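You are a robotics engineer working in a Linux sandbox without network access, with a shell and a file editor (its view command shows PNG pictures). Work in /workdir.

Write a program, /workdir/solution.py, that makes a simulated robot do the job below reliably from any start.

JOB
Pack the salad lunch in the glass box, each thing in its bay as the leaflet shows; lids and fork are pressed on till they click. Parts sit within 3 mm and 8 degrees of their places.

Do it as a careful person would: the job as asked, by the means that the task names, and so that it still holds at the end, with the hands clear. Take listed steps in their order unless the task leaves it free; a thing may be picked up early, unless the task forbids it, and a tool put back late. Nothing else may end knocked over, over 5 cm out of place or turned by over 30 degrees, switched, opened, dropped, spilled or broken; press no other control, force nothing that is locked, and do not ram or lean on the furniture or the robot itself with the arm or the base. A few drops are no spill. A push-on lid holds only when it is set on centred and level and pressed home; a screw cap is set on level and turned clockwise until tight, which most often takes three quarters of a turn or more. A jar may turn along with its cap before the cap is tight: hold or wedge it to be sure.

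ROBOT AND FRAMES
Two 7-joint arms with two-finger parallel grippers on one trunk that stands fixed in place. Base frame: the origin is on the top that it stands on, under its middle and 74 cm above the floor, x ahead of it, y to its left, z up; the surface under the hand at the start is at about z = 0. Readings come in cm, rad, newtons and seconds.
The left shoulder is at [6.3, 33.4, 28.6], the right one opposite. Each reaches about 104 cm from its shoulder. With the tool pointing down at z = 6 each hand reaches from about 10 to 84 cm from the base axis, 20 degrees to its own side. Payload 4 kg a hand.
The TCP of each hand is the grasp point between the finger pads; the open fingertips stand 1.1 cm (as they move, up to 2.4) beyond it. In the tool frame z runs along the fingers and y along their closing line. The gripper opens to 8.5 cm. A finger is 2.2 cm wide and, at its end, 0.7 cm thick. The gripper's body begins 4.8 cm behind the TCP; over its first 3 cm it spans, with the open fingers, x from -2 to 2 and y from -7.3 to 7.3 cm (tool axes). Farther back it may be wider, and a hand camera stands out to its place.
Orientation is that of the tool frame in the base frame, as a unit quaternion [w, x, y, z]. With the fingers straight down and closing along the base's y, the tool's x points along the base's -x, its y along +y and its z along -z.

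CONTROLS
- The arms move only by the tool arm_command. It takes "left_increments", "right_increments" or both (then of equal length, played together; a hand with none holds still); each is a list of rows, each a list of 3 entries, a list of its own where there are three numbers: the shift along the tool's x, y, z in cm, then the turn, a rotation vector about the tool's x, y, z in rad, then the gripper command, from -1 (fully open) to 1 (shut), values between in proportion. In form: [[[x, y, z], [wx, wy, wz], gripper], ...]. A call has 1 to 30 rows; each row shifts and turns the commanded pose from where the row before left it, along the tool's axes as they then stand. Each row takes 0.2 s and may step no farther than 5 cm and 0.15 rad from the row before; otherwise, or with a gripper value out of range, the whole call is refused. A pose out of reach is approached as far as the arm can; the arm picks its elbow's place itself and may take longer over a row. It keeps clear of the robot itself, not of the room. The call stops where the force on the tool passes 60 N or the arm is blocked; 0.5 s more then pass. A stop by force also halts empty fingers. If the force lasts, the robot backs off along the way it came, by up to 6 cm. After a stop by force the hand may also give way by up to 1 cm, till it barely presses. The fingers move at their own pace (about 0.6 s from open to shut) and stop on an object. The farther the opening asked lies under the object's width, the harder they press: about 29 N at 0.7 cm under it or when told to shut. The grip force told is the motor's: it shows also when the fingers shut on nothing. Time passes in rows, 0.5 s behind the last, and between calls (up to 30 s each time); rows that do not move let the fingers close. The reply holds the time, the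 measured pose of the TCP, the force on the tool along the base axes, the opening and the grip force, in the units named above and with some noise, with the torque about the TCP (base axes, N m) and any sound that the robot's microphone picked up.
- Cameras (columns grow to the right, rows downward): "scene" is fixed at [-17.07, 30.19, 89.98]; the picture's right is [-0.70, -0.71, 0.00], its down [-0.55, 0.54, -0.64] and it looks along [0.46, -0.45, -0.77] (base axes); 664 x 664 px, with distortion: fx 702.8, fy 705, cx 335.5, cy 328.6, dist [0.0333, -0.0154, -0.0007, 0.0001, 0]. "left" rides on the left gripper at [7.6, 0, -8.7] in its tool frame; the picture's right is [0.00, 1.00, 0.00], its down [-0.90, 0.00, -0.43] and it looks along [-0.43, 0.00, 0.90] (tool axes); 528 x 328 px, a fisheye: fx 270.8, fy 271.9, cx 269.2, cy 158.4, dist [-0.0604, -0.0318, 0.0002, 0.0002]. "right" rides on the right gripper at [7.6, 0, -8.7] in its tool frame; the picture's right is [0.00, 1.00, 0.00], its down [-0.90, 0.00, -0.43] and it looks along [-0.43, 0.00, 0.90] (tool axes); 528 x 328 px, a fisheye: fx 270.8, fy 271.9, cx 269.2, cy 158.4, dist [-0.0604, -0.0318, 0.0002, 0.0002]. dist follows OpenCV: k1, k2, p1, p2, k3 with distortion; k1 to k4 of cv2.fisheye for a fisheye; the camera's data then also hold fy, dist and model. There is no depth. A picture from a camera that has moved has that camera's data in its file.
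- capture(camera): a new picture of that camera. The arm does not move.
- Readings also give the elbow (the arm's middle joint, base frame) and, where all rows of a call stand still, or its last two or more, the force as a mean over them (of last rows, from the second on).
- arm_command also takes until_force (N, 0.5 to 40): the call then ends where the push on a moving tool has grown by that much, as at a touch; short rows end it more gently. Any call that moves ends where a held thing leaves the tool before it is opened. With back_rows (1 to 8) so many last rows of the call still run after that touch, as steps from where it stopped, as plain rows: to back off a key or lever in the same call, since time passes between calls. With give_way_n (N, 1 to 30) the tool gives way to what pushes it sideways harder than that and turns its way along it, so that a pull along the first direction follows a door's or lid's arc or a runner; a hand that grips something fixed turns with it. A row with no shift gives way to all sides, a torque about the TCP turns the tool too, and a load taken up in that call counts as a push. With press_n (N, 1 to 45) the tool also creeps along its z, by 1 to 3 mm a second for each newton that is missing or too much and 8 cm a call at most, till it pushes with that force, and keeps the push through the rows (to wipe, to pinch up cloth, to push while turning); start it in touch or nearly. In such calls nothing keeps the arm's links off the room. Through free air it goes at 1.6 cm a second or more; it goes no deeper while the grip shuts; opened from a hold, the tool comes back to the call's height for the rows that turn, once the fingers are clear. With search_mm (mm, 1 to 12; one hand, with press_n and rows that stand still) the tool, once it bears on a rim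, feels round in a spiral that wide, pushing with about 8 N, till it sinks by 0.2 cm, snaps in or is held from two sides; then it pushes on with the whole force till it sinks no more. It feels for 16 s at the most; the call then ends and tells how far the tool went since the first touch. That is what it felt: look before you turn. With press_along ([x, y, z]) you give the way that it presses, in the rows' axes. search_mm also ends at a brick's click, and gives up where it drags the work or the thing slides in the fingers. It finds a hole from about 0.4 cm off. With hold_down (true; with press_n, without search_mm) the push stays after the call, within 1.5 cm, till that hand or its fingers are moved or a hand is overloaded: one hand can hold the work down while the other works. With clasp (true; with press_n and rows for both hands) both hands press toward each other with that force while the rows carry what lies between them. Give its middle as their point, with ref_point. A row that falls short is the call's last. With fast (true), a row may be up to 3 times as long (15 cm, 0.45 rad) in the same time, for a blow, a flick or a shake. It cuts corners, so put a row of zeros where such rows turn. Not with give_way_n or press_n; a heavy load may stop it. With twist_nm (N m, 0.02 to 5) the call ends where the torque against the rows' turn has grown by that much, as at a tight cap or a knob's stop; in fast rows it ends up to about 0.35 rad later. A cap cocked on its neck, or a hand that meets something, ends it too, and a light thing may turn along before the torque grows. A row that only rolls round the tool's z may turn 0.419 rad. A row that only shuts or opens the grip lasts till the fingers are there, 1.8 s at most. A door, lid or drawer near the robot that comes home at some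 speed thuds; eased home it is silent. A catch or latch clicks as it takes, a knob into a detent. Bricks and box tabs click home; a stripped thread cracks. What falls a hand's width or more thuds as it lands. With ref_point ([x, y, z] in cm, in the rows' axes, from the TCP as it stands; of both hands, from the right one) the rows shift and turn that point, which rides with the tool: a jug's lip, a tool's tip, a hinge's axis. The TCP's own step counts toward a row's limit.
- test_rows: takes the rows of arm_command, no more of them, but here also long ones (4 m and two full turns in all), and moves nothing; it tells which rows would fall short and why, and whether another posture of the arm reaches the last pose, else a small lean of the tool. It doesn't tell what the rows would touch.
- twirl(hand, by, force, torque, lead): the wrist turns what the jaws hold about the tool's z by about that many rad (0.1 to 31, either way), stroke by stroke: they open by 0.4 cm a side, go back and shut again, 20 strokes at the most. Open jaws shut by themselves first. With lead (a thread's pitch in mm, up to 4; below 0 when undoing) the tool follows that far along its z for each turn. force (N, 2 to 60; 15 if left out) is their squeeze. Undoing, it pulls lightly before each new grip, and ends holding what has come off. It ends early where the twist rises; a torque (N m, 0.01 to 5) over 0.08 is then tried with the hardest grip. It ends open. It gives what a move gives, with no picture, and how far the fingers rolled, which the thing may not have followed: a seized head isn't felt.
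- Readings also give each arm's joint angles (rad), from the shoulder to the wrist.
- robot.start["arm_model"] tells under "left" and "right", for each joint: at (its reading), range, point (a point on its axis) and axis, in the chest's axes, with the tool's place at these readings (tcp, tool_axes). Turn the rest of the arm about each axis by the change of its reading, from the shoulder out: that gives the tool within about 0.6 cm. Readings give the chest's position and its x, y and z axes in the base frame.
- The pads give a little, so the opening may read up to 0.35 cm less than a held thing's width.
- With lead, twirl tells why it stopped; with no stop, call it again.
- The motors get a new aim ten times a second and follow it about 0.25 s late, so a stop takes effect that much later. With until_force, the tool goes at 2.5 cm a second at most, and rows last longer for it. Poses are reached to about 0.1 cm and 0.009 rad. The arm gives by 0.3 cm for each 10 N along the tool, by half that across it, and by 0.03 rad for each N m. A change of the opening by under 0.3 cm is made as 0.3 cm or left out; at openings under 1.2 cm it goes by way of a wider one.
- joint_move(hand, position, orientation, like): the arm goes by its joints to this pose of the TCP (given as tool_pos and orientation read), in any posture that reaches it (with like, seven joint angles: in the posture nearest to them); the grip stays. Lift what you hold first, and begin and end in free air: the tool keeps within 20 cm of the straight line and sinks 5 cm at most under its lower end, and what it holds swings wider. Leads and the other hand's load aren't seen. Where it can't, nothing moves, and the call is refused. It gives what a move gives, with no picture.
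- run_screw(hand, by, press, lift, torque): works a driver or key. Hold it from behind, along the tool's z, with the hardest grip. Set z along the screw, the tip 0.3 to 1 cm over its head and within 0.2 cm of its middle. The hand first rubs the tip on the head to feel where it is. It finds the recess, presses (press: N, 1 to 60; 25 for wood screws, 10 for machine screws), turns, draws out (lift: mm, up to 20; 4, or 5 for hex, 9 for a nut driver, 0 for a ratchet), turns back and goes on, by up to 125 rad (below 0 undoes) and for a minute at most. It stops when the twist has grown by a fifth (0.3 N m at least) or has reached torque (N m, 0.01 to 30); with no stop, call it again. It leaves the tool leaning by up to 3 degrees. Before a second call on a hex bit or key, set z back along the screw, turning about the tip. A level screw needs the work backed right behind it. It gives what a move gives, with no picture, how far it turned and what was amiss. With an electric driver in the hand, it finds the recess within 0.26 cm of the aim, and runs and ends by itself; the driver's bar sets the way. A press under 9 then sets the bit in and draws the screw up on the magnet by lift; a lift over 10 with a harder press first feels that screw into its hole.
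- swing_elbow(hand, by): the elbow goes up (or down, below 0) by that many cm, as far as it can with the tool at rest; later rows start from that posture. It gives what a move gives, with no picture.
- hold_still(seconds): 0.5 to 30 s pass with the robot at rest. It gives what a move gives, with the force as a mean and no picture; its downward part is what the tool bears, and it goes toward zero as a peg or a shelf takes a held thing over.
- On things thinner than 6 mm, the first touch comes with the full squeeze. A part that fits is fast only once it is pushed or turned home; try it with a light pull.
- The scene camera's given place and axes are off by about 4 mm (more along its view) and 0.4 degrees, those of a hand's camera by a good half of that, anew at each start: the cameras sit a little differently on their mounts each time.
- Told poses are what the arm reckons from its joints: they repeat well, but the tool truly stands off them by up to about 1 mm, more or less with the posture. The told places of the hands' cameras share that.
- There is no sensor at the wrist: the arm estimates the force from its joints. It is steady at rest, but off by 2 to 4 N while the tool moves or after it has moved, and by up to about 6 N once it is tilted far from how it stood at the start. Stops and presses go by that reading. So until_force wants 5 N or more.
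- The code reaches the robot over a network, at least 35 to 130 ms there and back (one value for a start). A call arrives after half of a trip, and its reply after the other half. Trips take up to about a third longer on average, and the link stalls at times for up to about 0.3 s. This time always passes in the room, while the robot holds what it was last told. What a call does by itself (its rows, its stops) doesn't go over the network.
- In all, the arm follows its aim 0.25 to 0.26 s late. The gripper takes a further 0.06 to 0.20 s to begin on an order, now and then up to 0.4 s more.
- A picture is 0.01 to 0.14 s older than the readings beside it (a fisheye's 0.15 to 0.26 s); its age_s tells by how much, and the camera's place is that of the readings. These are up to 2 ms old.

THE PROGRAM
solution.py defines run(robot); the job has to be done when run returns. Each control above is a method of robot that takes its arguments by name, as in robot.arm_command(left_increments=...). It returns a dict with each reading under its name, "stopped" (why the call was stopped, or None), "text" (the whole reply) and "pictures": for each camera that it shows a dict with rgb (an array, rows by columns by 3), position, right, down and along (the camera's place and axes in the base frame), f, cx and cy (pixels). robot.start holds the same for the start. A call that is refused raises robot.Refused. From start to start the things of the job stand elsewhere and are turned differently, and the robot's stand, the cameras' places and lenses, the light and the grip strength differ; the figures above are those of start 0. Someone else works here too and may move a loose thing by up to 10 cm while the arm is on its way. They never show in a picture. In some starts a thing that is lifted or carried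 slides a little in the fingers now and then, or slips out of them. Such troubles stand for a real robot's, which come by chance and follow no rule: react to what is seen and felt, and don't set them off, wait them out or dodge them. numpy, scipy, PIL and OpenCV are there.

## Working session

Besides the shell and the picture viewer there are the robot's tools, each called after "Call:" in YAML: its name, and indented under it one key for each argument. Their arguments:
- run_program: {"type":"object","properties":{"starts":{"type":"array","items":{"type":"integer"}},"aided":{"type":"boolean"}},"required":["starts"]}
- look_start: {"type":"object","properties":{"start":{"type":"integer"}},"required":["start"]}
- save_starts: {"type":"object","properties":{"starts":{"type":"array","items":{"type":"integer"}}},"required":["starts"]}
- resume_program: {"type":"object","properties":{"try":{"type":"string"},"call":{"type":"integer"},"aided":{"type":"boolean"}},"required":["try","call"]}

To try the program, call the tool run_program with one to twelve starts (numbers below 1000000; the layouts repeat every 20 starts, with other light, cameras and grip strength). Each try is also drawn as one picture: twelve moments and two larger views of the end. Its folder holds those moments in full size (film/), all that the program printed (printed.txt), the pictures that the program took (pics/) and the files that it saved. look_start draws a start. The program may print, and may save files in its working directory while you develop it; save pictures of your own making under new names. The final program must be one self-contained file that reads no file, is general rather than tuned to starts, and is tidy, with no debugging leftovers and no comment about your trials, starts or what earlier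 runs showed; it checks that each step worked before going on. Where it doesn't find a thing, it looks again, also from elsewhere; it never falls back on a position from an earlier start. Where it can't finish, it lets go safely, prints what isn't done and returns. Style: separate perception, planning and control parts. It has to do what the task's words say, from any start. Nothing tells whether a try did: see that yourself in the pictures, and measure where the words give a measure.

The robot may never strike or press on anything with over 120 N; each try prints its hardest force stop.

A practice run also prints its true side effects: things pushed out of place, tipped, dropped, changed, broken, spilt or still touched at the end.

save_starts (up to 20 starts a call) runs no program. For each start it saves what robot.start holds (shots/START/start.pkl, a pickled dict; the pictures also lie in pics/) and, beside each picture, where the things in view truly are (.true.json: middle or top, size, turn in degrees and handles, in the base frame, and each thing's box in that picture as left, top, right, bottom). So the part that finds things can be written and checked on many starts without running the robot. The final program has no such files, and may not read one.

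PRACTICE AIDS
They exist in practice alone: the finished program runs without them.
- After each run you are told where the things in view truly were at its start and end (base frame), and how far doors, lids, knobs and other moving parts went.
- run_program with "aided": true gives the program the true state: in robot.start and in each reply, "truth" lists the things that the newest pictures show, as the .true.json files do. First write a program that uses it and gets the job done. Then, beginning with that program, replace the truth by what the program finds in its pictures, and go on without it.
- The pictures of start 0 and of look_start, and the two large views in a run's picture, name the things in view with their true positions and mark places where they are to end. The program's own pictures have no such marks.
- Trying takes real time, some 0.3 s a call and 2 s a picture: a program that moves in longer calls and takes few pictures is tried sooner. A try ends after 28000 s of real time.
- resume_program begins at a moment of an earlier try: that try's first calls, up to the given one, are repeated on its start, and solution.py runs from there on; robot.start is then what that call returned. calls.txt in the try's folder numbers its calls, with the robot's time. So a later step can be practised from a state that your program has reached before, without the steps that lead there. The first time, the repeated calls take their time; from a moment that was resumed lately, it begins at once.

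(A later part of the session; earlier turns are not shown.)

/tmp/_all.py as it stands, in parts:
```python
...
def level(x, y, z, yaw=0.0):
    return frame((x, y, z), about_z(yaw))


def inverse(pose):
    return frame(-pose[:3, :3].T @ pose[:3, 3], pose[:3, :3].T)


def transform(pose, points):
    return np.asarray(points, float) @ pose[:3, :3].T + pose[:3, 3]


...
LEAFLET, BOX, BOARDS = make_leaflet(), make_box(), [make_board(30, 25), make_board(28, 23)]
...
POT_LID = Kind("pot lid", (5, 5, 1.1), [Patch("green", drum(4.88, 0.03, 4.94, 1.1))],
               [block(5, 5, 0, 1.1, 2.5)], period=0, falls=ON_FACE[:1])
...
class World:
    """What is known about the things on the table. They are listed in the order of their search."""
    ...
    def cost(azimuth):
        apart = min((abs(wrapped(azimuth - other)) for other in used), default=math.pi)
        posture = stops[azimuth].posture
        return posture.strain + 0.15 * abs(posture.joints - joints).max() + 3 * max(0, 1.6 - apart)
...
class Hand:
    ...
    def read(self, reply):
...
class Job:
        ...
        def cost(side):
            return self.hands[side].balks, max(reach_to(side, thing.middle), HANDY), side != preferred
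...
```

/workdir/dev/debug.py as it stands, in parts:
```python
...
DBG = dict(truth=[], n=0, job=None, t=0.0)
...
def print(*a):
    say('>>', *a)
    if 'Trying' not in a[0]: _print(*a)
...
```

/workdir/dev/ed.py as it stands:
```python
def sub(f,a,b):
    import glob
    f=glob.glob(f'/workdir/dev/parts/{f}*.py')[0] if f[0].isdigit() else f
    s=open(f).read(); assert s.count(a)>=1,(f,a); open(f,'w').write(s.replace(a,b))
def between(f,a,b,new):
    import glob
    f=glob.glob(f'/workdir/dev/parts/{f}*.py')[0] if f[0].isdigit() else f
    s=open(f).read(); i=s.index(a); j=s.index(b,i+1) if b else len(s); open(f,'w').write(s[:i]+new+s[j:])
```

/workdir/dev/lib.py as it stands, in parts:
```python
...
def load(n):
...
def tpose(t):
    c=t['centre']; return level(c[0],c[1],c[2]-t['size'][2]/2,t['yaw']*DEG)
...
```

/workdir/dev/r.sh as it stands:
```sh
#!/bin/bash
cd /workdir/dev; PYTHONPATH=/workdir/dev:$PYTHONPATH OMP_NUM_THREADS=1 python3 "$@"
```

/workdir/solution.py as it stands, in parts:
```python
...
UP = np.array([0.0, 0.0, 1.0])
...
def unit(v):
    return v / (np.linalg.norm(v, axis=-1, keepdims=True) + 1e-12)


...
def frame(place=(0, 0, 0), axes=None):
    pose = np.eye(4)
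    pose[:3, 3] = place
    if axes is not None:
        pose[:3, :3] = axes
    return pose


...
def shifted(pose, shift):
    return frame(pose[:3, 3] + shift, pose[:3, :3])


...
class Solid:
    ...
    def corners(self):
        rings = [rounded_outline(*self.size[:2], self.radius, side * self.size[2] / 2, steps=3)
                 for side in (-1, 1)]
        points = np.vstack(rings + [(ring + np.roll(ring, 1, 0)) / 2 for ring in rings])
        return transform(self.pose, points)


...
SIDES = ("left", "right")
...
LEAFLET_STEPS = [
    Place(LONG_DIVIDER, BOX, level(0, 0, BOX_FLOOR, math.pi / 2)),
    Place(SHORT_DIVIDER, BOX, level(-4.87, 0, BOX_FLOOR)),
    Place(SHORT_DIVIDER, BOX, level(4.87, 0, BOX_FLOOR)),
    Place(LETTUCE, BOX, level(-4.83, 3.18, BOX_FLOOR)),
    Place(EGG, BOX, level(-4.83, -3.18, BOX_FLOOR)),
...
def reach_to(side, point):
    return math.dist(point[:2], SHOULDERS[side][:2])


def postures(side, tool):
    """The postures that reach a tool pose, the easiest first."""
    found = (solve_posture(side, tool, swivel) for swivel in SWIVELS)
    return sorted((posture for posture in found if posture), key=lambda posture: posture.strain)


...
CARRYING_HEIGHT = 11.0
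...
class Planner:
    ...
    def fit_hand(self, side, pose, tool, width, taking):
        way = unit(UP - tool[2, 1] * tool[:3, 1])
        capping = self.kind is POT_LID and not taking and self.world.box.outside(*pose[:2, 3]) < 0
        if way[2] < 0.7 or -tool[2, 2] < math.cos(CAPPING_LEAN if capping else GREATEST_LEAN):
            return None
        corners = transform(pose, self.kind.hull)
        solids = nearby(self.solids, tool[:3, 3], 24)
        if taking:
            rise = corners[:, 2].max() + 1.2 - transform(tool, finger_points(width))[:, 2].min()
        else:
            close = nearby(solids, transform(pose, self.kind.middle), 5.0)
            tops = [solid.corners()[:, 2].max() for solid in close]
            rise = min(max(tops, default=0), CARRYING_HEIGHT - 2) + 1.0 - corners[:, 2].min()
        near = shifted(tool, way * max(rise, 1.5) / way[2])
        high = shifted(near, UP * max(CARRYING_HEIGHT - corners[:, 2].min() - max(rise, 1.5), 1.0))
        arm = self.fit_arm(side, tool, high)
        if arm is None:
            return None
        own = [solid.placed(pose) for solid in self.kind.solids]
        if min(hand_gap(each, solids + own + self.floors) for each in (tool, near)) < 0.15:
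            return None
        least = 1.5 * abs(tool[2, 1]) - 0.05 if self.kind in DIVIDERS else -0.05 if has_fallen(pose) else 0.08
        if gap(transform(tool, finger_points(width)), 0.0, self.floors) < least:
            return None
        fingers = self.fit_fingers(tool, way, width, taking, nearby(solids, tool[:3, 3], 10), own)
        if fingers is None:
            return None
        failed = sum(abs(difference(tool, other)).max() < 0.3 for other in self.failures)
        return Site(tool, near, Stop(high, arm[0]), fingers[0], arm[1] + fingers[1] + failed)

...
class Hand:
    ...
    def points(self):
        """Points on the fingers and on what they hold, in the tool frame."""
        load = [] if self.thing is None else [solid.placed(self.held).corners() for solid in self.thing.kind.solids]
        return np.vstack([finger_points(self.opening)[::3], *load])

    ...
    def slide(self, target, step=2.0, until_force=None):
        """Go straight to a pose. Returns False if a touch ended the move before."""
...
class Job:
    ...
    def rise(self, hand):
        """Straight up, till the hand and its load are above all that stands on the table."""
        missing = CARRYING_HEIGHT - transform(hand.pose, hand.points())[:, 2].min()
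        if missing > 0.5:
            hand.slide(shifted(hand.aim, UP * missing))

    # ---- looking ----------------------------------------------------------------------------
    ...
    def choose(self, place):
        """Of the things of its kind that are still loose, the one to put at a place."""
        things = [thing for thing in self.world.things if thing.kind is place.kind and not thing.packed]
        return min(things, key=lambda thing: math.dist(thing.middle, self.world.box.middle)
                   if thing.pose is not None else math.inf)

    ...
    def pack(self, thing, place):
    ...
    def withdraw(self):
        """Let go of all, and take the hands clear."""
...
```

```bash
cd /workdir/dev; cat fin.py vl.py; cat inject.py | head -70; cat inj.sh
```

```text
from vl import *
import re
for run in sorted(glob.glob('/workdir/runs/'+sys.argv[1]+'_*')):
    last={}; box=None
    for f in sorted(glob.glob(run+'/v*.pkl')):
        T=pickle.load(open(f,'rb'))['truth']; b=[t for t in T if t['name']=='glass lunch box']
        if not b: continue
        B=tpose(b[0])
        if B[1,0]>0: B=B@level(0,0,0,math.pi)
        if box is not None and B[:3,0]@box[:3,0]<0: B=B@level(0,0,0,math.pi)
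        box=B
        for t in T:
            k=KIND.get(t['name'])
            if k in (None,BOX): continue
            p=transform(inverse(B),t['centre'])
            if abs(p[0])<9 and abs(p[1])<6 and p[2]<8.4: last[(k.name,np.sign(p[0]) if k in(SHORT_DIVIDER,POT_LID) else 0,np.sign(p[1]) if k is POT_LID else 0)]=(p,t['yaw']*DEG-yaw_of(B),t['tilt'])
    out=[]
    for (n,_,_),(p,y,tl) in last.items():
        ref={'long divider':(0,0),'short divider':(4.87,0),'box lid':(0,0),'fork':(0,0)}.get(n,(4.83,3.18))
        d=abs(p[:2])-ref; out.append(f"{n.split()[0][:3]}{n.split()[-1][0]} {np.linalg.norm(d):.2f}"+('*' if np.linalg.norm(d)>.22 else '')+(f' t{tl}' if tl>2 else ''))
    print(run.split('_')[-1],' '.join(out))
from lib import *
NAME={v:k for k,v in KIND.items()}
def vload(run,n):
    d=pickle.load(open(f'/workdir/runs/{run}/v{n:03d}.pkl','rb')); pic=dict(d['pic']); pic['rgb']=cv2.imdecode(pic['rgb'],1)
    cam=Camera(); cam.offset=d['offset']; cam.white=d['white']
    v=View(pic,cam,d['tool'],d['opening'],[Cover(s,None) for s in arm_solids(d['side'],d['joints'])[:4]]); v.d=d; v.n=n; v.side=d['side']
    W=World()
    for t,(p,k) in zip(W.things,d['things']): t.pose=p; t.packed=k
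    v.W=W; v.thing=None if d['holding'] is None else W.things[d['holding']]
    return v
def truth_of(v,kind,near):
    ts=[t for t in v.d['truth'] if t['name']==NAME.get(kind)]
    return min(ts,key=lambda t:np.linalg.norm(near-t['centre'])) if ts else None
# practice only: let things fall on the way, to exercise the recovery
_set_down = Job.set_down
RNG = []
def set_down(job, hand, move, goals, place):
    thing = hand.thing
    if not RNG: RNG.append(np.random.default_rng(int(job.hands['left'].robot.start['left_tool_pos'][0] * 100) + SEED))
    rng = RNG[0]
    if place and not thing.dropped and not thing.clicked and rng.random() < DROP(thing.kind) and math.dist(thing.origin[:2, 3], move.goal[:2, 3]) > 3:
        d = (move.drop.high.tool[:3, 3] - hand.aim[:3, 3]) * (1, 1, 0); d *= rng.uniform(.1, 1.0) ** 1.5; n = max(1, int(np.linalg.norm(d) / 3.2) + 1)
        step = (d / n @ hand.aim[:3, :3]).tolist(); op = float(np.clip(1 - 2 * (hand.width + 1.3) / 8.5, -1, 1)); grip = hand.grip
        hand.play([[step, [0, 0, 0], grip]] * max(n - 2, 0) + [[step, [0, 0, 0], op]] * min(n + 1, 3)); hand.aim = hand.pose
        hand.play([[[0, 0, 0], [0, 0, 0], op]] * 2); hand.play(hand.still_rows(2)); say('INJECTED drop of', thing.kind.name, hand.pose[:3, 3])
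        raise Trouble('it slipped out')
    return _set_down(job, hand, move, goals, place)
Job.set_down = set_down
def tumble(job, hand, rng):
    """Tip the thing over in the air above a free spot and let it go."""
    thing = hand.thing; spot = Planner(job.world, thing).resting_poses(np.eye(3))[0][:3, 3]
    for k in range(400):
        lean = rng.choice([-1, 1]) * rng.uniform(*TILT)
        axes = about_z(rng.uniform(0, 6.28)) @ tool_axes(0, lean * DEG); tool = frame((spot[0], spot[1], 15), axes)
        ps = postures(hand.side, tool)
        if ps and clearances(hand.side, ps[0].joints, hand.points(), job.obstacles(hand)).min() > 2.5 and route(hand.side, hand.joints, Stop(tool, ps[0]), hand.points(), job.obstacles(hand)): break
    job.travel(hand, Stop(tool, ps[0])); op = float(np.clip(1 - 2 * (hand.width + 1.3) / 8.5, -1, 1))
    hand.play([[[0, 0, 0], [0, 0, 0], op]] * 4); hand.play(hand.still_rows(2)); say('INJECTED tumble of', thing.kind.name, lean, hand.pose[:3, 3])
    raise Trouble('it slipped out')
TUMBLE = lambda k: 0; TILT = (85, 125)
def set_down2(job, hand, move, goals, place):
    if not RNG: RNG.append(np.random.default_rng(int(job.hands['left'].robot.start['left_tool_pos'][0] * 100) + SEED))
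    if place and not hand.thing.dropped and not hand.thing.clicked and RNG[0].random() < TUMBLE(hand.thing.kind): tumble(job, hand, RNG[0])
    return set_down(job, hand, move, goals, place)
Job.set_down = set_down2
OVER = lambda k: 0
def set_down3(job, hand, move, goals, place):
    if not RNG: RNG.append(np.random.default_rng(int(job.hands['left'].robot.start['left_tool_pos'][0] * 100) + SEED))
    rng, thing = RNG[0], hand.thing
    if place and not thing.dropped and not thing.clicked and math.dist(thing.origin[:2, 3], move.goal[:2, 3]) > 3 and rng.random() < OVER(thing.kind):
        job.travel(hand, move.drop.high)
        spot = transform(job.world.box.pose, (rng.uniform(-8, 8), rng.uniform(-5, 5), 0)); way = unit((spot - thing.origin[:3, 3]) * (1, 1, 0))
        now = transform(hand.pose @ hand.held, thing.kind.middle)
        hand.slide(shifted(hand.aim, (spot - now) * (1, 1, 0) - way * 6.5 + UP * rng.uniform(0, 5)))
        step = (way * 2.2 @ hand.aim[:3, :3]).tolist(); op = float(np.clip(1 - 2 * (hand.width + 1.3) / 8.5, -1, 1))
        hand.play([[step, [0, 0, 0], hand.grip]] + [[step, [0, 0, 0], op]] * 3); hand.aim = hand.pose
        hand.play([[[0, 0, 0], [0, 0, 0], op]] * 2); hand.play(hand.still_rows(2)); say('INJECTED drop of', thing.kind.name, hand.pose[:3, 3])
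        raise Trouble('it slipped out')
    return set_down2(job, hand, move, goals, place)
Job.set_down = set_down3
#!/bin/bash
# inj.sh 'python lines'
cd /workdir/dev; (cat parts/[0-9]*.py debug.py inject.py; echo "SEED=0"; echo "$1") > ../solution.py; python3 -m py_compile ../solution.py
```

```bash
cd /workdir/dev; cat > c2.py <<'EOF'
from lib import *
import json
rows=[]
for run in sorted(glob.glob('/workdir/runs/0[345]*_start*')):
    fs=sorted(glob.glob(run+'/v*.pkl'))
    if not fs or int(run.split('/')[-1][:3])<36: continue
    ds=[]
    for f in fs[-45:]:
        d=pickle.load(open(f,'rb')); d.pop('pic'); ds.append(d)
    W=World(); kinds=[t.kind for t in W.things]; last=ds[-1]
    if not ds[-1]['truth'] or len(last['things'])!=len(kinds): continue
    # state when box lid is first not packed but all others are
    sel=[d for d in ds if all(k for (p,k),kind in zip(d['things'],kinds) if kind is POT_LID)]
    if not sel: continue
    d=sel[0]; B=d['things'][kinds.index(BOX)][0]
    T={}
    for e in ds:
        b=[t for t in e['truth'] if t['name']=='glass lunch box']
        if b: TB=tpose(b[0])
        for t in e['truth']:
            if t['name']=='pot lid' and b and abs(t['centre'][2]-3.9)<.15:
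                if TB[:3,0]@B[:3,0]<0: TB=TB@level(0,0,0,math.pi)
                p=transform(inverse(TB),t['centre']); T[np.sign(p[1])]=p
    for (p,k),kind in zip(d['things'],kinds):
        if kind is POT_LID:
            q=transform(inverse(B),p[:3,3]); s=np.sign(q[1])
            if s in T: rows.append((run.split('/')[-1],*(q[:2]-(4.83,3.18*s)),*(T[s][:2]-(4.83,3.18*s)),s))
A=np.array([r[1:] for r in rows]); b=np.hypot(A[:,0],A[:,1]); t=np.hypot(A[:,2],A[:,3])
print(len(A),'believed',np.percentile(b,[50,75,90,95,100]),'true',np.percentile(t,[50,75,90,95,100]))
print('err',(A[:,:2]-A[:,2:4]).mean(0),(A[:,:2]-A[:,2:4]).std(0))
for s in (-1,1): print(s,A[A[:,4]==s].mean(0),A[A[:,4]==s].std(0))
for i in np.argsort(-t)[:12]: print(rows[i][0],A[i],round(b[i],2),round(t[i],2))
print([(x,(b>x).mean().round(2)) for x in (.14,.16,.18)])
print(json.dumps(ds[-1]['truth'][0]))
EOF
./r.sh c2.py
```

```text
120 believed [0.091 0.129 0.164 0.174 0.197] true [0.109 0.154 0.212 0.23  0.287]
err [ 0.022 -0.01 ] [0.051 0.059]
-1 [ 0.006 -0.012 -0.002 -0.005 -1.   ] [0.069 0.084 0.08  0.106 0.   ]
1 [ 0.021  0.032 -0.015  0.044  1.   ] [0.065 0.071 0.082 0.09  0.   ]
057_start209 [ 0.061  0.183  0.076  0.277 -1.   ] 0.19 0.29
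045_start102 [-0.16   0.099 -0.23   0.12   1.   ] 0.19 0.26
041_start76 [-0.053  0.138 -0.137  0.209 -1.   ] 0.15 0.25
036_start71 [ 0.036  0.121 -0.04   0.23   1.   ] 0.13 0.23
045_start102 [-0.143 -0.017 -0.23  -0.02  -1.   ] 0.14 0.23
055_start142 [0.027 0.172 0.07  0.22  1.   ] 0.17 0.23
045_start100 [ 0.044 -0.134  0.036 -0.227 -1.   ] 0.14 0.23
042_start91 [-0.07   0.144 -0.16   0.155  1.   ] 0.16 0.22
041_start76 [ 0.078  0.159 -0.04   0.212  1.   ] 0.18 0.22
045_start107 [ 0.004  0.112 -0.04   0.212  1.   ] 0.11 0.22
057_start209 [-0.084  0.132 -0.04   0.212  1.   ] 0.16 0.22
042_start98 [ 0.032 -0.149  0.004 -0.216 -1.   ] 0.15 0.22
[(0.14, np.float64(0.21)), (0.16, np.float64(0.11)), (0.18, np.float64(0.04))]
{"name": "glass lunch box", "centre": [29.4, -8.2, 3.2], "size": [20.0, 13.4, 6.3], "yaw": -171.0, "tilt": 0, "foot_top_z": [0.0, 6.3]}
```

```bash
cd /workdir; tail -3 runs/056_start209/calls.txt
```

```text
498 1283.2 s hold_still
499 1283.3 s capture
500 1298.8 s joint_move
```

Call:
resume_program:
  try: "056_start209"
  call: 370
  aided: true

```text
start 209: the program ran to its end; ended at 982 s after 76 calls; force stops 0; side effects: none; picture: runs/058_start209/film.png
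truly, at the start (base frame, cm): glass lunch box middle [29.4, -8.2, 3.2], turned -171.0 degrees; long divider middle [34.4, 28.8, 3.6], turned -2.0 degrees; short divider middle [34.2, 23.5, 3.6], turned -2.0 degrees; short divider middle [34.1, 18.2, 3.6], turned -2.0 degrees; lettuce chunk middle [44.8, 13.3, 2.7], turned -84.0 degrees; boiled egg half middle [23.1, 7.2, 2.3], turned 73.0 degrees; dressing pot middle [23.6, -21.6, 2.4], turned 123.0 degrees; bacon pot middle [23.1, -33.5, 2.9], turned -90.0 degrees; pot lid middle [19.0, -42.2, 1.6], turned 82.0 degrees; pot lid middle [23.1, -49.6, 1.8], turned -90.0 degrees; lunch box lid middle [39.9, -46.4, 2.6], turned -125.0 degrees; travel fork middle [23.8, 23.5, 1.7], turned -90.0 degrees; lunch leaflet middle [59.4, -2.1, 13.3], turned -91.0 degrees; prep board middle [31.9, -38.0, 0.6], turned -90.0 degrees
truly, at the end (base frame, cm): glass lunch box middle [29.4, -8.2, 3.2], turned -171.0 degrees; long divider middle [29.4, -8.2, 3.1], turned -80.0 degrees; short divider middle [24.5, -9.1, 3.1], turned -170.0 degrees; short divider middle [34.2, -7.5, 3.1], turned -170.0 degrees; lettuce chunk middle [34.7, -10.6, 2.6], turned -171.0 degrees; boiled egg half middle [33.7, -4.4, 1.8], turned -171.0 degrees; dressing pot middle [25.2, -12.2, 2.4], turned -69.0 degrees; bacon pot middle [24.1, -5.9, 2.4], turned -52.0 degrees; pot lid middle [11.7, -35.8, 0.6], turned 83.0 degrees; pot lid middle [23.1, -49.6, 1.8], turned -90.0 degrees; lunch box lid middle [39.9, -46.4, 2.6], turned -125.0 degrees; travel fork middle [23.8, 23.5, 1.7], turned -90.0 degrees; prep board middle [31.9, -38.0, 0.6], turned -90.0 degrees
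Giving up, since the box is not to be found. Not packed: long divider, short divider, short divider, lettuce, egg, dressing pot, bacon pot, pot lid, pot lid, box lid, fork.
```

```bash
cd /workdir/dev; cat > mk.py <<'EOF'
from lib import *
run='/workdir/runs/057_start209/'
ds=[pickle.load(open(run+f'v{n:03d}.pkl','rb')) for n in (62,63,67)]
cams={d['side']:(d['offset'].tolist(),np.array(d['white']).tolist()) for d in ds}
th=[(None if p is None else p.tolist(),bool(k)) for p,k in ds[1]['things']]
print(f'''
CAMS={cams!r}
TH={th!r}
def resumed(job):
    for s,(o,w) in CAMS.items(): job.hands[s].camera.offset=np.array(o); job.hands[s].camera.white=np.array(w)
    for t,(p,k) in zip(job.world.things,TH): t.pose=np.array(p); t.packed=k
    job.active=job.hands['right']; DBG['ready']=1
    for place in LEAFLET_STEPS[7:9]:
        thing=job.choose(place); job.pack(thing,place); job.done.append((thing,place))
    job.withdraw()
Job.run=resumed
''')
EOF
./r.sh mk.py > /tmp/res.py; grep -c . /tmp/res.py; head -c 400 /tmp/res.py; (cat parts/[0-9]*.py debug.py /tmp/res.py) > ../solution.py; python3 -m py_compile ../solution.py; sed -n 1,50p parts/20_views.py | grep -n -A22 "class Camera"
```

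```text
10

CAMS={'left': ([-0.051149385697375704, -0.03662316094943544, 0.29373951144325705, -0.00013521283774868412, -0.00033414902560225773, 8.02205162814999e-05], [1.1083499193191528, 1.0, 0.7823525071144104]), 'right': ([0.07427141771218353, 0.20243424606152532, -0.31948193012154286, -0.0023637079334581025, 0.002546852448384522, 0.0012992344628746488], [1.1179286241531372, 1.0, 0.7784100770950317])}
TH=24:class Camera:
25-    """What has been learnt about a hand's camera: how it sits on its mount and what white is."""
26-
27-    def __init__(self):
28-        self.offset = np.zeros(6)
29-        self.white = np.ones(3, np.float32)
30-
31-    def balance(self, views):
32-        """Take the bare table top as white: of all that is not in glare, it is the warmest large part."""
33-        x, y = np.meshgrid(np.arange(4, 50.0), np.arange(-55, 56.0))
34-        table = np.stack([x, y, 0 * x], -1).reshape(-1, 3)
35-        colours = np.vstack([view.sample(view.smooth, view.project(table[view.shows(table)])[None])[0]
36-                             for view in views]) + DARK_LEVEL
37-        colours = colours[(colours.max(1) < 250) & (colours.min(1) > 40)]
38-        ratios = np.log(colours / colours[:, 1:2])
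39-        typical = np.median(ratios[ratios[:, 0] > np.percentile(ratios[:, 0], 80)], 0)
40-        for width in (0.12, 0.1, 0.08, 0.05):
41-            typical = np.median(ratios[abs(ratios - typical).max(1) < width], 0)
42-        self.white = np.exp(typical).astype(np.float32)
43-
44-
45-class View:
46-    """One picture of a hand's fisheye camera."""
```

Call:
resume_program:
  try: "056_start209"
  call: 370
  aided: true

```text
start 209: the program ran to its end; ended at 843 s after 7 calls; force stops 0; side effects: none; picture: runs/059_start209/film.png
truly, at the start (base frame, cm): glass lunch box middle [29.4, -8.2, 3.2], turned -171.0 degrees; long divider middle [34.4, 28.8, 3.6], turned -2.0 degrees; short divider middle [34.2, 23.5, 3.6], turned -2.0 degrees; short divider middle [34.1, 18.2, 3.6], turned -2.0 degrees; lettuce chunk middle [44.8, 13.3, 2.7], turned -84.0 degrees; boiled egg half middle [23.1, 7.2, 2.3], turned 73.0 degrees; dressing pot middle [23.6, -21.6, 2.4], turned 123.0 degrees; bacon pot middle [23.1, -33.5, 2.9], turned -90.0 degrees; pot lid middle [19.0, -42.2, 1.6], turned 82.0 degrees; pot lid middle [23.1, -49.6, 1.8], turned -90.0 degrees; lunch box lid middle [39.9, -46.4, 2.6], turned -125.0 degrees; travel fork middle [23.8, 23.5, 1.7], turned -90.0 degrees; lunch leaflet middle [59.4, -2.1, 13.3], turned -91.0 degrees; prep board middle [31.9, -38.0, 0.6], turned -90.0 degrees
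truly, at the end (base frame, cm): glass lunch box middle [29.4, -8.2, 3.2], turned -171.0 degrees; long divider middle [29.4, -8.2, 3.1], turned -80.0 degrees; short divider middle [24.5, -9.1, 3.1], turned -170.0 degrees; short divider middle [34.2, -7.5, 3.1], turned -170.0 degrees; lettuce chunk middle [34.7, -10.6, 2.6], turned -171.0 degrees; boiled egg half middle [33.7, -4.4, 1.8], turned -171.0 degrees; dressing pot middle [25.2, -12.2, 2.4], turned -69.0 degrees; bacon pot middle [24.1, -5.9, 2.4], turned -52.0 degrees; pot lid middle [11.7, -35.8, 0.6], turned 83.0 degrees; pot lid middle [23.1, -49.6, 1.8], turned -90.0 degrees; lunch box lid middle [39.9, -46.4, 2.6], turned -125.0 degrees; travel fork middle [23.8, 23.5, 1.7], turned -90.0 degrees; prep board middle [31.9, -38.0, 0.6], turned -90.0 degrees
^^^^^^^^^^^
  File "solution.py", line 2220, in advance
    self.locate(self.looker(thing, rough.side if rough else self.active.side), thing)
    ~~~~~~~~~~~^^^^^^^^^^^^^^^^^^^^^^^^^^^^^^^^^^^^^^^^^^^^^^^^^^^^^^^^^^^^^^^^^^^^^^
  File "solution.py", line 1919, in locate
    agreed = world.measure(thing, views)
  File "solution.py", line 2343, in new
    t0 = time.process_time(); r = old(*a, **k); DBG['dt'] = time.process_time() - t0
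                                  ~~~^^^^^^^^^
  File "solution.py", line 1083, in measure
    found = settle(kind, x, y, yaw_of(thing.pose), self.supports(kind, x, y), views, covers)
  File "solution.py", line 2343, in new
    t0 = time.process_time(); r = old(*a, **k); DBG['dt'] = time.process_time() - t0
                                  ~~~^^^^^^^^^
  File "solution.py", line 818, in settle
    flat = best([kind.resting(x, y, z, about_z(yaw + turn)) for z in supports for turn in kind.turns], RESTING)
  File "solution.py", line 814, in best
    fits = sorted((fit(kind, pose, views, covers, spread) for pose in starts), key=lambda found: -found.score)
  File "solution.py", line 814, in <genexpr>
    fits = sorted((fit(kind, pose, views, covers, spread) for pose in starts), key=lambda found: -found.score)
                   ~~~^^^^^^^^^^^^^^^^^^^^^^^^^^^^^^^^^^^
  File "solution.py", line 648, in fit
    for edges in edges_of(part.kind, pose @ part.place, view, part.covers, reach)]
                 ~~~~~~~~^^^^^^^^^^^^^^^^^^^^^^^^^^^^^^^^^^^^^^^^^^^^^^^^^^^^^^^^
  File "solution.py", line 612, in edges_of
    found = [find_edges(patch, pose, view, covers, reach) for patch in kind.patches_at(pose)]
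             ~~~~~~~~~~^^^^^^^^^^^^^^^^^^^^^^^^^^^^^^^^^^
  File "solution.py", line 593, in find_edges
    profiles = view.sample(view.layer(patch.material), pixels[:, None] + steps[:, None] * normals[:, None])
                           ~~~~~~~~~~^^^^^^^^^^^^^^^^
  File "solution.py", line 542, in layer
    self.layers[material] = cv2.merge([(red + 2 * green + blue) / 4, 2 * (green - red),
                            ~~~~~~~~~^^^^^^^^^^^^^^^^^^^^^^^^^^^^^^^^^^^^^^^^^^^^^^^^^^
                                       0.8 * (green - blue), likeness.astype(np.float32)])
                                       ^^^^^^^^^^^^^^^^^^^^^^^^^^^^^^^^^^^^^^^^^^^^^^^^^^^
cv2.error: OpenCV(4.12.0) /io/opencv/modules/core/src/merge.dispatch.cpp:130: error: (-215:Assertion failed) mv[i].size == mv[0].size && mv[i].depth() == depth in function 'merge'
```

```bash
cd /workdir/dev; sed -i 's/camera.white=np.array(w)/camera.white=np.float32(w)/' /tmp/res.py; (cat parts/[0-9]*.py debug.py /tmp/res.py) > ../solution.py; python3 -m py_compile ../solution.py
```

```text
(no output)
```

Call:
resume_program:
  try: "056_start209"
  call: 370
  aided: true

```text
start 209: the program ran to its end; ended at 891 s after 41 calls; force stops 0; side effects: lunch dressing lid is still touched; picture: runs/060_start209/film.png
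truly, at the start (base frame, cm): glass lunch box middle [29.4, -8.2, 3.2], turned -171.0 degrees; long divider middle [34.4, 28.8, 3.6], turned -2.0 degrees; short divider middle [34.2, 23.5, 3.6], turned -2.0 degrees; short divider middle [34.1, 18.2, 3.6], turned -2.0 degrees; lettuce chunk middle [44.8, 13.3, 2.7], turned -84.0 degrees; boiled egg half middle [23.1, 7.2, 2.3], turned 73.0 degrees; dressing pot middle [23.6, -21.6, 2.4], turned 123.0 degrees; bacon pot middle [23.1, -33.5, 2.9], turned -90.0 degrees; pot lid middle [19.0, -42.2, 1.6], turned 82.0 degrees; pot lid middle [23.1, -49.6, 1.8], turned -90.0 degrees; lunch box lid middle [39.9, -46.4, 2.6], turned -125.0 degrees; travel fork middle [23.8, 23.5, 1.7], turned -90.0 degrees; lunch leaflet middle [59.4, -2.1, 13.3], turned -91.0 degrees; prep board middle [31.9, -38.0, 0.6], turned -90.0 degrees
truly, at the end (base frame, cm): glass lunch box middle [29.4, -8.2, 3.2], turned -171.0 degrees; long divider middle [29.4, -8.2, 3.1], turned -80.0 degrees; short divider middle [24.5, -9.1, 3.1], turned -170.0 degrees; lettuce chunk middle [34.7, -10.6, 2.6], turned -171.0 degrees; dressing pot middle [25.2, -12.2, 2.4], turned -69.0 degrees; bacon pot middle [24.1, -5.9, 2.4], turned -52.0 degrees; pot lid middle [11.6, -35.8, 1.8], turned 83.0 degrees; pot lid middle [23.1, -49.6, 1.8], turned -90.0 degrees; lunch box lid middle [39.9, -46.4, 2.6], turned -125.0 degrees; travel fork middle [23.8, 23.5, 1.7], turned -90.0 degrees; prep board middle [31.9, -38.0, 0.6], turned -90.0 degrees
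Traceback (most recent call last):
  File "solution.py", line 2386, in run
    try: job.run()
         ~~~~~~~^^
  File "solution.py", line 2399, in resumed
    thing=job.choose(place); job.pack(thing,place); job.done.append((thing,place))
                             ~~~~~~~~^^^^^^^^^^^^^
  File "solution.py", line 2270, in pack
    raise DeadEnd(str(last_trouble))
<run_path>.DeadEnd: the arm fell short of its aim
```

```bash
cd /workdir; cut -c1-200 runs/060_start209/log.txt
```

```text
#7 measure pot lid False [1, 2] (0.0, 104) [ 19.14 -42.25   1.66] err [-3.96  7.35 -0.14] y-0 t29/0
#7 measure pot lid False [2] (0.0, 52) [ 19.14 -42.25   1.66] err [-3.96  7.35 -0.14] y-0 t29/0
#7 search pot lid True [2] [ 11.72 -35.85   0.55] err [ 0.02 -0.05 -0.05] y-0 t0/0
#7 >> Trying again, since the pot lid is not where it was.
#14 measure pot lid True [3, 4] (0.7, 37) [ 11.75 -35.87   0.55] err [ 0.05 -0.07 -0.05] y-0 t0/0
#14 plan pot lid right  w4.9 stage [ 32.  -28.    1.2] t0 cost 1.7+0.0+0.0 lean 38/38 open 6.9/5.6 5.1s
#22   grip True 4.93 30.6 last look 5 (0.58, 34) err [ 0.08 -0.08 -0.05] y-0 t0/0
#23   ! arm_command right hand out of reach, approached as far as the arm can: row 3 (row 3: the arm would meet the robot's body; short by 0.3 cm and 
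#23 >> Trying again, since the arm fell short of its aim.
#24   ! arm_command right hand out of reach, approached as far as the arm can: row 1 (row 1: the arm would meet the robot's body; short by 1.9 cm and 
#24 >> Trying again, since the arm fell short of its aim.
#25   ! arm_command right hand out of reach, approached as far as the arm can: row 1 (row 1: the arm would meet the robot's body; short by 1.9 cm and 
#25 >> Trying again, since the arm fell short of its aim.
#26   ! arm_command right hand out of reach, approached as far as the arm can: row 1 (row 1: the arm would meet the robot's body; short by 1.9 cm and 
#26 >> Trying again, since the arm fell short of its aim.
#27   ! arm_command right hand out of reach, approached as far as the arm can: row 1 (row 1: the arm would meet the robot's body; short by 1.9 cm and 
#27 >> Trying again, since the arm fell short of its aim.
#28   ! arm_command right hand out of reach, approached as far as the arm can: row 1 (row 1: the arm would meet the robot's body; short by 1.9 cm and 
#28 >> Trying again, since the arm fell short of its aim.
#29   ! arm_command right hand out of reach, approached as far as the arm can: row 1 (row 1: the arm would meet the robot's body; short by 1.9 cm and 
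#29 >> Trying again, since the arm fell short of its aim.
#30   ! arm_command right hand out of reach, approached as far as the arm can: row 1 (row 1: the arm would meet the robot's body; short by 1.9 cm and 
#30 >> Trying again, since the arm fell short of its aim.
#31   ! arm_command right hand out of reach, approached as far as the arm can: row 1 (row 1: the arm would meet the robot's body; short by 1.9 cm and 
#31 >> Trying again, since the arm fell short of its aim.
#32   ! arm_command right hand out of reach, approached as far as the arm can: row 1 (row 1: the arm would meet the robot's body; short by 1.9 cm and 
#32 >> Trying again, since the arm fell short of its aim.
#33   ! arm_command right hand out of reach, approached as far as the arm can: row 1 (row 1: the arm would meet the robot's body; short by 1.9 cm and 
#33 >> Trying again, since the arm fell short of its aim.
#34   ! arm_command right hand out of reach, approached as far as the arm can: row 1 (row 1: the arm would meet the robot's body; short by 1.9 cm and 
#34 >> Trying again, since the arm fell short of its aim.
#35   ! arm_command right hand out of reach, approached as far as the arm can: row 1 (row 1: the arm would meet the robot's body; short by 1.9 cm and 
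#35 >> Trying again, since the arm fell short of its aim.
#36   ! arm_command right hand out of reach, approached as far as the arm can: row 1 (row 1: the arm would meet the robot's body; short by 1.9 cm and 
#36 >> Trying again, since the arm fell short of its aim.
#37   ! arm_command right hand out of reach, approached as far as the arm can: row 1 (row 1: the arm would meet the robot's body; short by 1.9 cm and 
#37 >> Trying again, since the arm fell short of its aim.
#38   ! arm_command right hand out of reach, approached as far as the arm can: row 1 (row 1: the arm would meet the robot's body; short by 1.9 cm and 
#38 >> Trying again, since the arm fell short of its aim.
#39   ! arm_command right hand out of reach, approached as far as the arm can: row 1 (row 1: the arm would meet the robot's body; short by 1.9 cm and 
#39 >> Trying again, since the arm fell short of its aim.
#40   ! arm_command right hand out of reach, approached as far as the arm can: row 1 (row 1: the arm would meet the robot's body; short by 1.9 cm and 
#40 >> Trying again, since the arm fell short of its aim.
#41   ! arm_command right hand out of reach, approached as far as the arm can: row 1 (row 1: the arm would meet the robot's body; short by 1.9 cm and 
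#41 >> Trying again, since the arm fell short of its aim.
Traceback (most recent call last):
  File "solution.py", line 2386, in run
    try: job.run()
         ~~~~~~~^^
  File "solution.py", line 2399, in resumed
    thing=job.choose(place); job.pack(thing,place); job.done.append((thing,place))
                             ~~~~~~~~^^^^^^^^^^^^^
  File "solution.py", line 2270, in pack
    raise DeadEnd(str(last_trouble))
<run_path>.DeadEnd: the arm fell short of its aim
#41 pictures 5 cpu 16
```

```bash
cd /workdir/dev; cat > /tmp/e.py <<'EOF'
from ed import *
sub('41','''def postures(side, tool):
''','''def is_cramped(tool):
    """Whether a hand is so near an arm's column that the robot may not let it go straight up."""
    return min(reach_to(side, tool[:3, 3]) for side in SIDES) < 9.5


def postures(side, tool):
''')
sub('43','''        way = unit(UP - tool[2, 1] * tool[:3, 1])
''','''        way, least_rise = (-tool[:3, 2], 4.0) if is_cramped(tool) else (unit(UP - tool[2, 1] * tool[:3, 1]), 1.5)
''')
sub('43','''        near = shifted(tool, way * max(rise, 1.5) / way[2])
        high = shifted(near, UP * max(CARRYING_HEIGHT - corners[:, 2].min() - max(rise, 1.5), 1.0))
''','''        rise = max(rise, least_rise)
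        near = shifted(tool, way * rise / way[2])
        high = shifted(near, UP * max(CARRYING_HEIGHT - corners[:, 2].min() - rise, 1.0))
''')
sub('70','''        """Straight up, till the hand and its load are above all that stands on the table."""
        missing = CARRYING_HEIGHT - transform(hand.pose, hand.points())[:, 2].min()
        if missing > 0.5:
            hand.slide(shifted(hand.aim, UP * missing))
''','''        """Up, till the hand and its load are above all that stands on the table."""
        if is_cramped(hand.aim) and hand.aim[2, 3] < CARRYING_HEIGHT:
            hand.slide(hand.aim @ frame(-4 * UP), 1.0)
        missing = CARRYING_HEIGHT - transform(hand.pose, hand.points())[:, 2].min()
        if missing > 0.5:
            hand.slide(shifted(hand.aim, UP * missing))
''')
EOF
python3 - < /tmp/e.py; awk 'length>120' parts/*.py; (cat parts/[0-9]*.py debug.py /tmp/res.py) > ../solution.py; python3 -m py_compile ../solution.py
```

```text
(no output)
```

Call:
resume_program:
  try: "056_start209"
  call: 370
  aided: true

```text
start 209: the program ran to its end; ended at 1107 s after 134 calls; force stops 0; side effects: none; picture: runs/061_start209/film.png
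truly, at the start (base frame, cm): glass lunch box middle [29.4, -8.2, 3.2], turned -171.0 degrees; long divider middle [34.4, 28.8, 3.6], turned -2.0 degrees; short divider middle [34.2, 23.5, 3.6], turned -2.0 degrees; short divider middle [34.1, 18.2, 3.6], turned -2.0 degrees; lettuce chunk middle [44.8, 13.3, 2.7], turned -84.0 degrees; boiled egg half middle [23.1, 7.2, 2.3], turned 73.0 degrees; dressing pot middle [23.6, -21.6, 2.4], turned 123.0 degrees; bacon pot middle [23.1, -33.5, 2.9], turned -90.0 degrees; pot lid middle [19.0, -42.2, 1.6], turned 82.0 degrees; pot lid middle [23.1, -49.6, 1.8], turned -90.0 degrees; lunch box lid middle [39.9, -46.4, 2.6], turned -125.0 degrees; travel fork middle [23.8, 23.5, 1.7], turned -90.0 degrees; lunch leaflet middle [59.4, -2.1, 13.3], turned -91.0 degrees; prep board middle [31.9, -38.0, 0.6], turned -90.0 degrees
truly, at the end (base frame, cm): glass lunch box middle [29.4, -8.2, 3.2], turned -171.0 degrees; long divider middle [29.4, -8.2, 3.1], turned -80.0 degrees; short divider middle [24.5, -9.1, 3.1], turned -170.0 degrees; short divider middle [34.2, -7.5, 3.1], turned -170.0 degrees; lettuce chunk middle [34.7, -10.6, 2.6], turned -171.0 degrees; boiled egg half middle [33.7, -4.4, 1.8], turned -171.0 degrees; dressing pot middle [25.2, -12.3, 2.4], turned -69.0 degrees; bacon pot middle [24.1, -6.1, 2.4], turned -52.0 degrees; pot lid middle [25.2, -12.3, 3.9], turned 162.0 degrees; pot lid middle [24.1, -6.1, 3.9], turned 42.0 degrees; lunch box lid middle [39.9, -46.4, 2.6], turned -125.0 degrees; travel fork middle [23.8, 23.5, 1.7], turned -90.0 degrees; prep board middle [31.9, -38.0, 0.6], turned -90.0 degrees
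```

```bash
cd /workdir; cut -c1-170 runs/061_start209/log.txt | head -50
```

```text
#7 measure pot lid False [1, 2] (0.0, 104) [ 19.14 -42.25   1.66] err [-3.96  7.35 -0.14] y-0 t29/0
#7 measure pot lid False [2] (0.0, 52) [ 19.14 -42.25   1.66] err [-3.96  7.35 -0.14] y-0 t29/0
#7 search pot lid True [2] [ 11.72 -35.86   0.55] err [ 0.02 -0.06 -0.05] y-0 t0/0
#7 >> Trying again, since the pot lid is not where it was.
#14 measure pot lid True [3, 4] (0.73, 37) [ 11.76 -35.89   0.55] err [ 0.06 -0.09 -0.05] y-0 t0/0
#14 plan pot lid right  w4.9 stage [ 32.  -28.    1.2] t0 cost 1.7+0.4+0.0 lean 38/38 open 6.9/5.6 4.3s
#22   grip True 4.93 30.6 last look 5 (0.66, 27) err [ 0.1  -0.1  -0.05] y-0 t0/0
#28   follow glass box True [6] (0.66, 27) err [-0.04 -0.09 -0.05] y0 t0/0
#31     touch [-0.   -0.02  0.57] z 3.71
#31   let go off [ 0.   -0.03 -0.03] 4.93 31.8
#41 measure pot lid True [7, 8] (0.77, 110) [ 31.96 -28.01   1.75] err [ 0.16 -0.11 -0.05] y-0 t0/0
#41 plan pot lid right  w4.9 final cost 0.4+0.1+0.8 lean 8/8 open 6.9/5.6 5.4s
#49   grip True 4.93 30.6 last look 9 (0.82, 78) err [ 0.19 -0.08 -0.05] y-0 t0/0
#55   follow glass box True [10] (0.55, 189) err [ 0.01 -0.03 -0.05] y1 t0/0
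#58     touch [0.02 0.   0.72] z 5.91
#58   let go off [0.03 0.   0.12] 4.93 30.9
#68 measure pot lid True [11, 12] (0.76, 69) [ 25.26 -12.38   3.85] err [ 0.06 -0.08 -0.15] y-0 t0/0
#72     touch [-0.02  0.05  0.53] z 6.90
#74   ! arm_command heard: snap
#74   press None [ 25.29 -12.31   6.74]
#83 measure pot lid True [13, 14] (0.73, 58) [ 25.3  -12.32   3.85] err [ 0.1  -0.02 -0.05] y-0 t0/0
#90 measure pot lid True [15, 16] (0.8, 110) [ 23.17 -49.74   1.75] err [ 0.07 -0.14 -0.05] y-0 t0/0
#90 plan pot lid right  w4.9 final cost 0.4+0.1+0.8 lean 8/8 open 6.9/5.6 2.8s
#98   grip True 4.93 30.6 last look 17 (0.79, 78) err [ 0.07 -0.17 -0.05] y-0 t0/0
#104   follow glass box True [18] (0.32, 105) err [ 0.04 -0.04 -0.05] y1 t0/0
#107     touch [0.04 0.06 0.72] z 5.86
#107   let go off [0.03 0.05 0.12] 4.93 30.6
#117 measure pot lid True [19, 20] (0.77, 52) [24.16 -6.14  3.85] err [ 0.06 -0.04 -0.15] y-0 t0/0
#121     touch [ 0.06 -0.02  0.55] z 6.92
#123   ! arm_command heard: snap
#123   press None [24.23 -6.09  6.73]
#132 measure pot lid True [21, 22] (0.7, 58) [24.16 -6.1   3.85] err [ 0.06  0.   -0.05] y-0 t0/0
#134 pictures 22 cpu 37
```

```bash
cd /workdir; python3 - <<'EOF'
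import glob,re
n=0
for f in sorted(glob.glob('runs/0[345]*/log.txt')):
    L=open(f).read().split('\n')
    for i,l in enumerate(L):
        if 'heard: snap' in l:
            nxt=[x for x in L[i+1:i+6] if 'measure' in x or ' plan ' in x][:2]
            if len(nxt)==2 and 'measure pot lid' in nxt[0] and 'plan pot lid' in nxt[1]:
                n+=1; after=[x for x in L[i+1:i+18] if 'measure pot lid' in x or '>>' in x or 'plan pot' in x or 'plan box' in x][:4]
                print(f.split('/')[1],' | '.join(re.sub(r'\s+',' ',re.sub(r'#\d+|measure pot lid|\[\d+, \d+\]|cost.*|y-?\d+ t.*','',x))[:62] for x in after))
print(n)
EOF
```

```text
030_start40  True (0.73, 61) [ 33.79 -13.64 3.85] err [-0.01 0.06 -0.05]  |  plan pot lid right w4.9 final  |  True (0.78, 61) [ 33.64 -13.53 3.85] err [ 0.04 0.07 -0.05]  |  plan box lid right w2.4 final 
030_start42  True (0.72, 58) [32.48 5.37 3.85] err [ 0.08 -0.13 -0.05]  |  plan pot lid right w4.9 final  |  True (0.75, 53) [32.22 5.55 3.85] err [ 0.12 -0.05 -0.05]  |  True (0.78, 110) [ 8.48 -16.38 0.55] err [ 0.08 -0.08 -0.05] 
031_start8  True (0.69, 44) [27.72 9.56 3.85] err [ 0.02 0.06 -0.05]  |  plan pot lid right w4.9 final  |  True (0.78, 63) [27.65 9.39 3.85] err [ 0.05 -0.01 -0.05]  |  plan box lid right w2.4 final 
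034_start46  True (0.72, 45) [29.57 -5.39 3.85] err [-0.13 0.01 -0.05]  |  plan pot lid left w4.9 final  |  True (0.75, 60) [29.73 -5.21 3.85] err [-0.07 -0.01 -0.05]  |  True (0.78, 110) [ 23.02 -39.67 1.75] err [-0.08 0.03 -0.05] 
034_start50  True (0.75, 45) [27.91 -3.5 3.85] err [ 0.01 -0. -0.05]  |  plan pot lid left w4.9 final  |  True (0.66, 54) [27.99 -3.24 3.85] err [-0.01 0.06 -0.05]  |  True (0.79, 110) [ 23.05 -39.69 1.75] err [-0.05 -0.09 -0.05]
036_start67  True (0.71, 64) [ 24.6 -13.02 3.85] err [-0.1 0.08 -0.05]  |  plan pot lid right w4.9 final  |  True (0.68, 69) [ 24.73 -13.39 3.85] err [-0.07 0.01 -0.05]  |  True (0.79, 111) [ 22.98 -49.47 1.75] err [-0.12 0.13 -0.05] 
036_start67  True (0.69, 50) [23.56 -6.74 3.85] err [-0.14 0.06 -0.05]  |  plan pot lid right w4.9 final  |  True (0.66, 46) [23.72 -7.13 3.85] err [-0.08 0.07 -0.05]  |  plan box lid right w2.4 final 
036_start72  True (0.64, 50) [18.02 16.09 3.85] err [ 0.02 -0.01 -0.05]  |  plan pot lid right w4.9 final  |  True (0.66, 31) [17.83 15.9 3.85] err [ 0.03 0. -0.05]  |  plan box lid right w2.4 final 
036_start73  True (0.73, 49) [31.1 -7.77 3.85] err [ 0. 0.03 -0.05]  |  plan pot lid left w4.9 final  |  True (0.72, 45) [30.98 -7.53 3.85] err [ 0.08 -0.03 -0.05]  |  plan box lid right w2.4 final 
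037_start12  True (0.75, 70) [17.95 9.75 3.85] err [-0.05 0.05 -0.05]  |  plan pot lid right w4.9 final  |  True (0.81, 64) [17.93 9.61 3.85] err [-0.07 0.01 -0.05]  |  True (0.79, 106) [ 22.68 -29.69 1.75] err [-0.02 0.01 -0.05] 
039_start13  True (0.71, 56) [30.95 -7.3 3.85] err [ 0.05 0.1 -0.05]  |  plan pot lid right w4.9 final  |  True (0.73, 57) [30.92 -7.34 3.85] err [ 0.02 0.06 -0.05]  |  >> The lunch is packed.
039_start4  True (0.67, 50) [19.36 2.08 3.85] err [-0.04 -0.12 -0.05]  |  plan pot lid right w4.9 final  |  True (0.77, 73) [19.27 2.43 3.85] err [-0.03 -0.07 -0.05]  |  True (0.85, 111) [ 23.07 -34.71 1.75] err [-0.03 -0.11 -0.05]
039_start7  True (0.75, 56) [23.74 -6.75 3.85] err [-0.06 0.05 -0.05]  |  plan pot lid right w4.9 final  |  True (0.72, 56) [23.75 -6.92 3.85] err [-0.05 0.08 -0.05]  |  >> The lunch is packed.
040_start8  True (0.74, 50) [27.76 9.58 3.85] err [ 0.06 -0.02 -0.05]  |  plan pot lid right w4.9 final  |  True (0.74, 56) [27.63 9.4 3.85] err [ 0.03 0. -0.05]  |  >> The lunch is packed.
041_start86  True (0.74, 61) [30.12 -5.29 3.85] err [ 0.02 0.01 -0.05]  |  plan pot lid left w4.9 final  |  True (0.79, 64) [30.02 -5.18 3.85] err [ 0.02 0.02 -0.05]  |  True (0.77, 109) [ 23.08 -39.67 1.75] err [-0.02 -0.07 -0.05]
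041_start87  True (0.71, 57) [23.58 -7.31 3.85] err [-0.12 -0.11 -0.05]  |  plan pot lid right w4.9 final  |  >> Trying again, since the fingers met something beside the p |  True (0.68, 46) [23.47 -7.31 3.85] err [-0.13 -0.11 -0.05] 
042_start94  True (0.7, 58) [25.85 1.28 3.85] err [ 0.05 -0.02 -0.05]  |  plan pot lid left w4.9 final  |  True (0.7, 37) [25.8 1.8 3.85] err [ 0. -0. -0.05]  |  plan pot lid left w4.9 final 
042_start98  True (0.71, 51) [19.25 4.65 3.85] err [-0.15 0.05 -0.05]  |  plan pot lid right w4.9 final  |  True (0.75, 52) [19.31 4.56 3.85] err [-0.09 0.06 -0.05]  |  plan box lid right w2.4 final 
045_start100  True (0.73, 65) [34.99 -7.64 3.85] err [ 0.09 -0.14 -0.05]  |  plan pot lid right w4.9 final  |  True (0.65, 47) [34.87 -7.48 3.85] err [-0.03 -0.18 -0.05]  |  True (0.85, 110) [ 19.94 -41.9 1.75] err [ 0.04 -0.1 -0.05] 
045_start100  True (0.72, 49) [ 33.77 -13.98 3.85] err [ 0.07 -0.18 -0.05]  |  plan pot lid right w4.9 final  |  >> Trying again, since the fingers met something beside the p |  True (0.73, 54) [ 33.81 -13.98 3.85] err [ 0.01 -0.18 -0.05] 
045_start106  True (0.72, 45) [30.14 -5.43 3.85] err [-0.06 -0.03 -0.05]  |  plan pot lid left w4.9 final  |  True (0.76, 70) [30.02 -5.27 3.85] err [ 0.02 -0.07 -0.05]  |  True (0.79, 108) [ 23.01 -39.62 1.75] err [-0.09 -0.02 -0.05]
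045_start107  True (0.69, 65) [ 24.7 -13.02 3.85] err [-0.1 0.18 -0.05]  |  plan pot lid right w4.9 final  |  True (0.69, 67) [ 24.83 -13.33 3.85] err [-0.07 0.17 -0.05]  |  True (0.81, 112) [ 23.14 -49.57 1.75] err [ 0.04 0.03 -0.05] 
045_start108  True (0.77, 73) [28.99 15.73 3.85] err [ 0.09 0.03 -0.05]  |  plan pot lid left w4.9 final  |  True (0.77, 71) [28.87 15.66 3.85] err [ 0.07 -0.04 -0.05]  |  True (0.81, 108) [ 22.8 -28.83 1.75] err [ 0.1 0.07 -0.05] 
055_start1012  True (0.76, 48) [18.25 9.73 3.85] err [-0.05 -0.07 -0.05]  |  plan pot lid left w4.9 final  |  True (0.68, 50) [18.08 9.58 3.85] err [-0.12 -0.02 -0.05]  |  True (0.73, 108) [ 22.82 -29.65 1.75] err [ 0.12 0.05 -0.05] 
055_start1049  True (0.68, 64) [ 24.88 -12.04 3.85] err [-0.12 -0.04 -0.05]  |  plan pot lid right w4.9 final  |  True (0.65, 62) [ 25.03 -12.16 3.85] err [-0.07 0.04 -0.05]  |  True (0.76, 112) [ 22.95 -49.58 1.75] err [-0.15 0.02 -0.05] 
055_start1049  True (0.7, 65) [23.83 -5.72 3.85] err [-0.17 -0.02 -0.05]  |  plan pot lid right w4.9 final  |  True (0.63, 52) [23.99 -5.78 3.85] err [-0.01 0.02 -0.05]  |  plan box lid right w2.4 final 
055_start1097  True (0.7, 40) [31.23 4.93 3.85] err [-0.07 -0.07 -0.05]  |  plan pot lid left w4.9 final  |  True (0.72, 46) [31.21 5.16 3.85] err [ 0.01 -0.04 -0.05]  |  True (0.76, 110) [ 23.03 -29.72 1.75] err [-0.07 -0.12 -0.05]
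27
```

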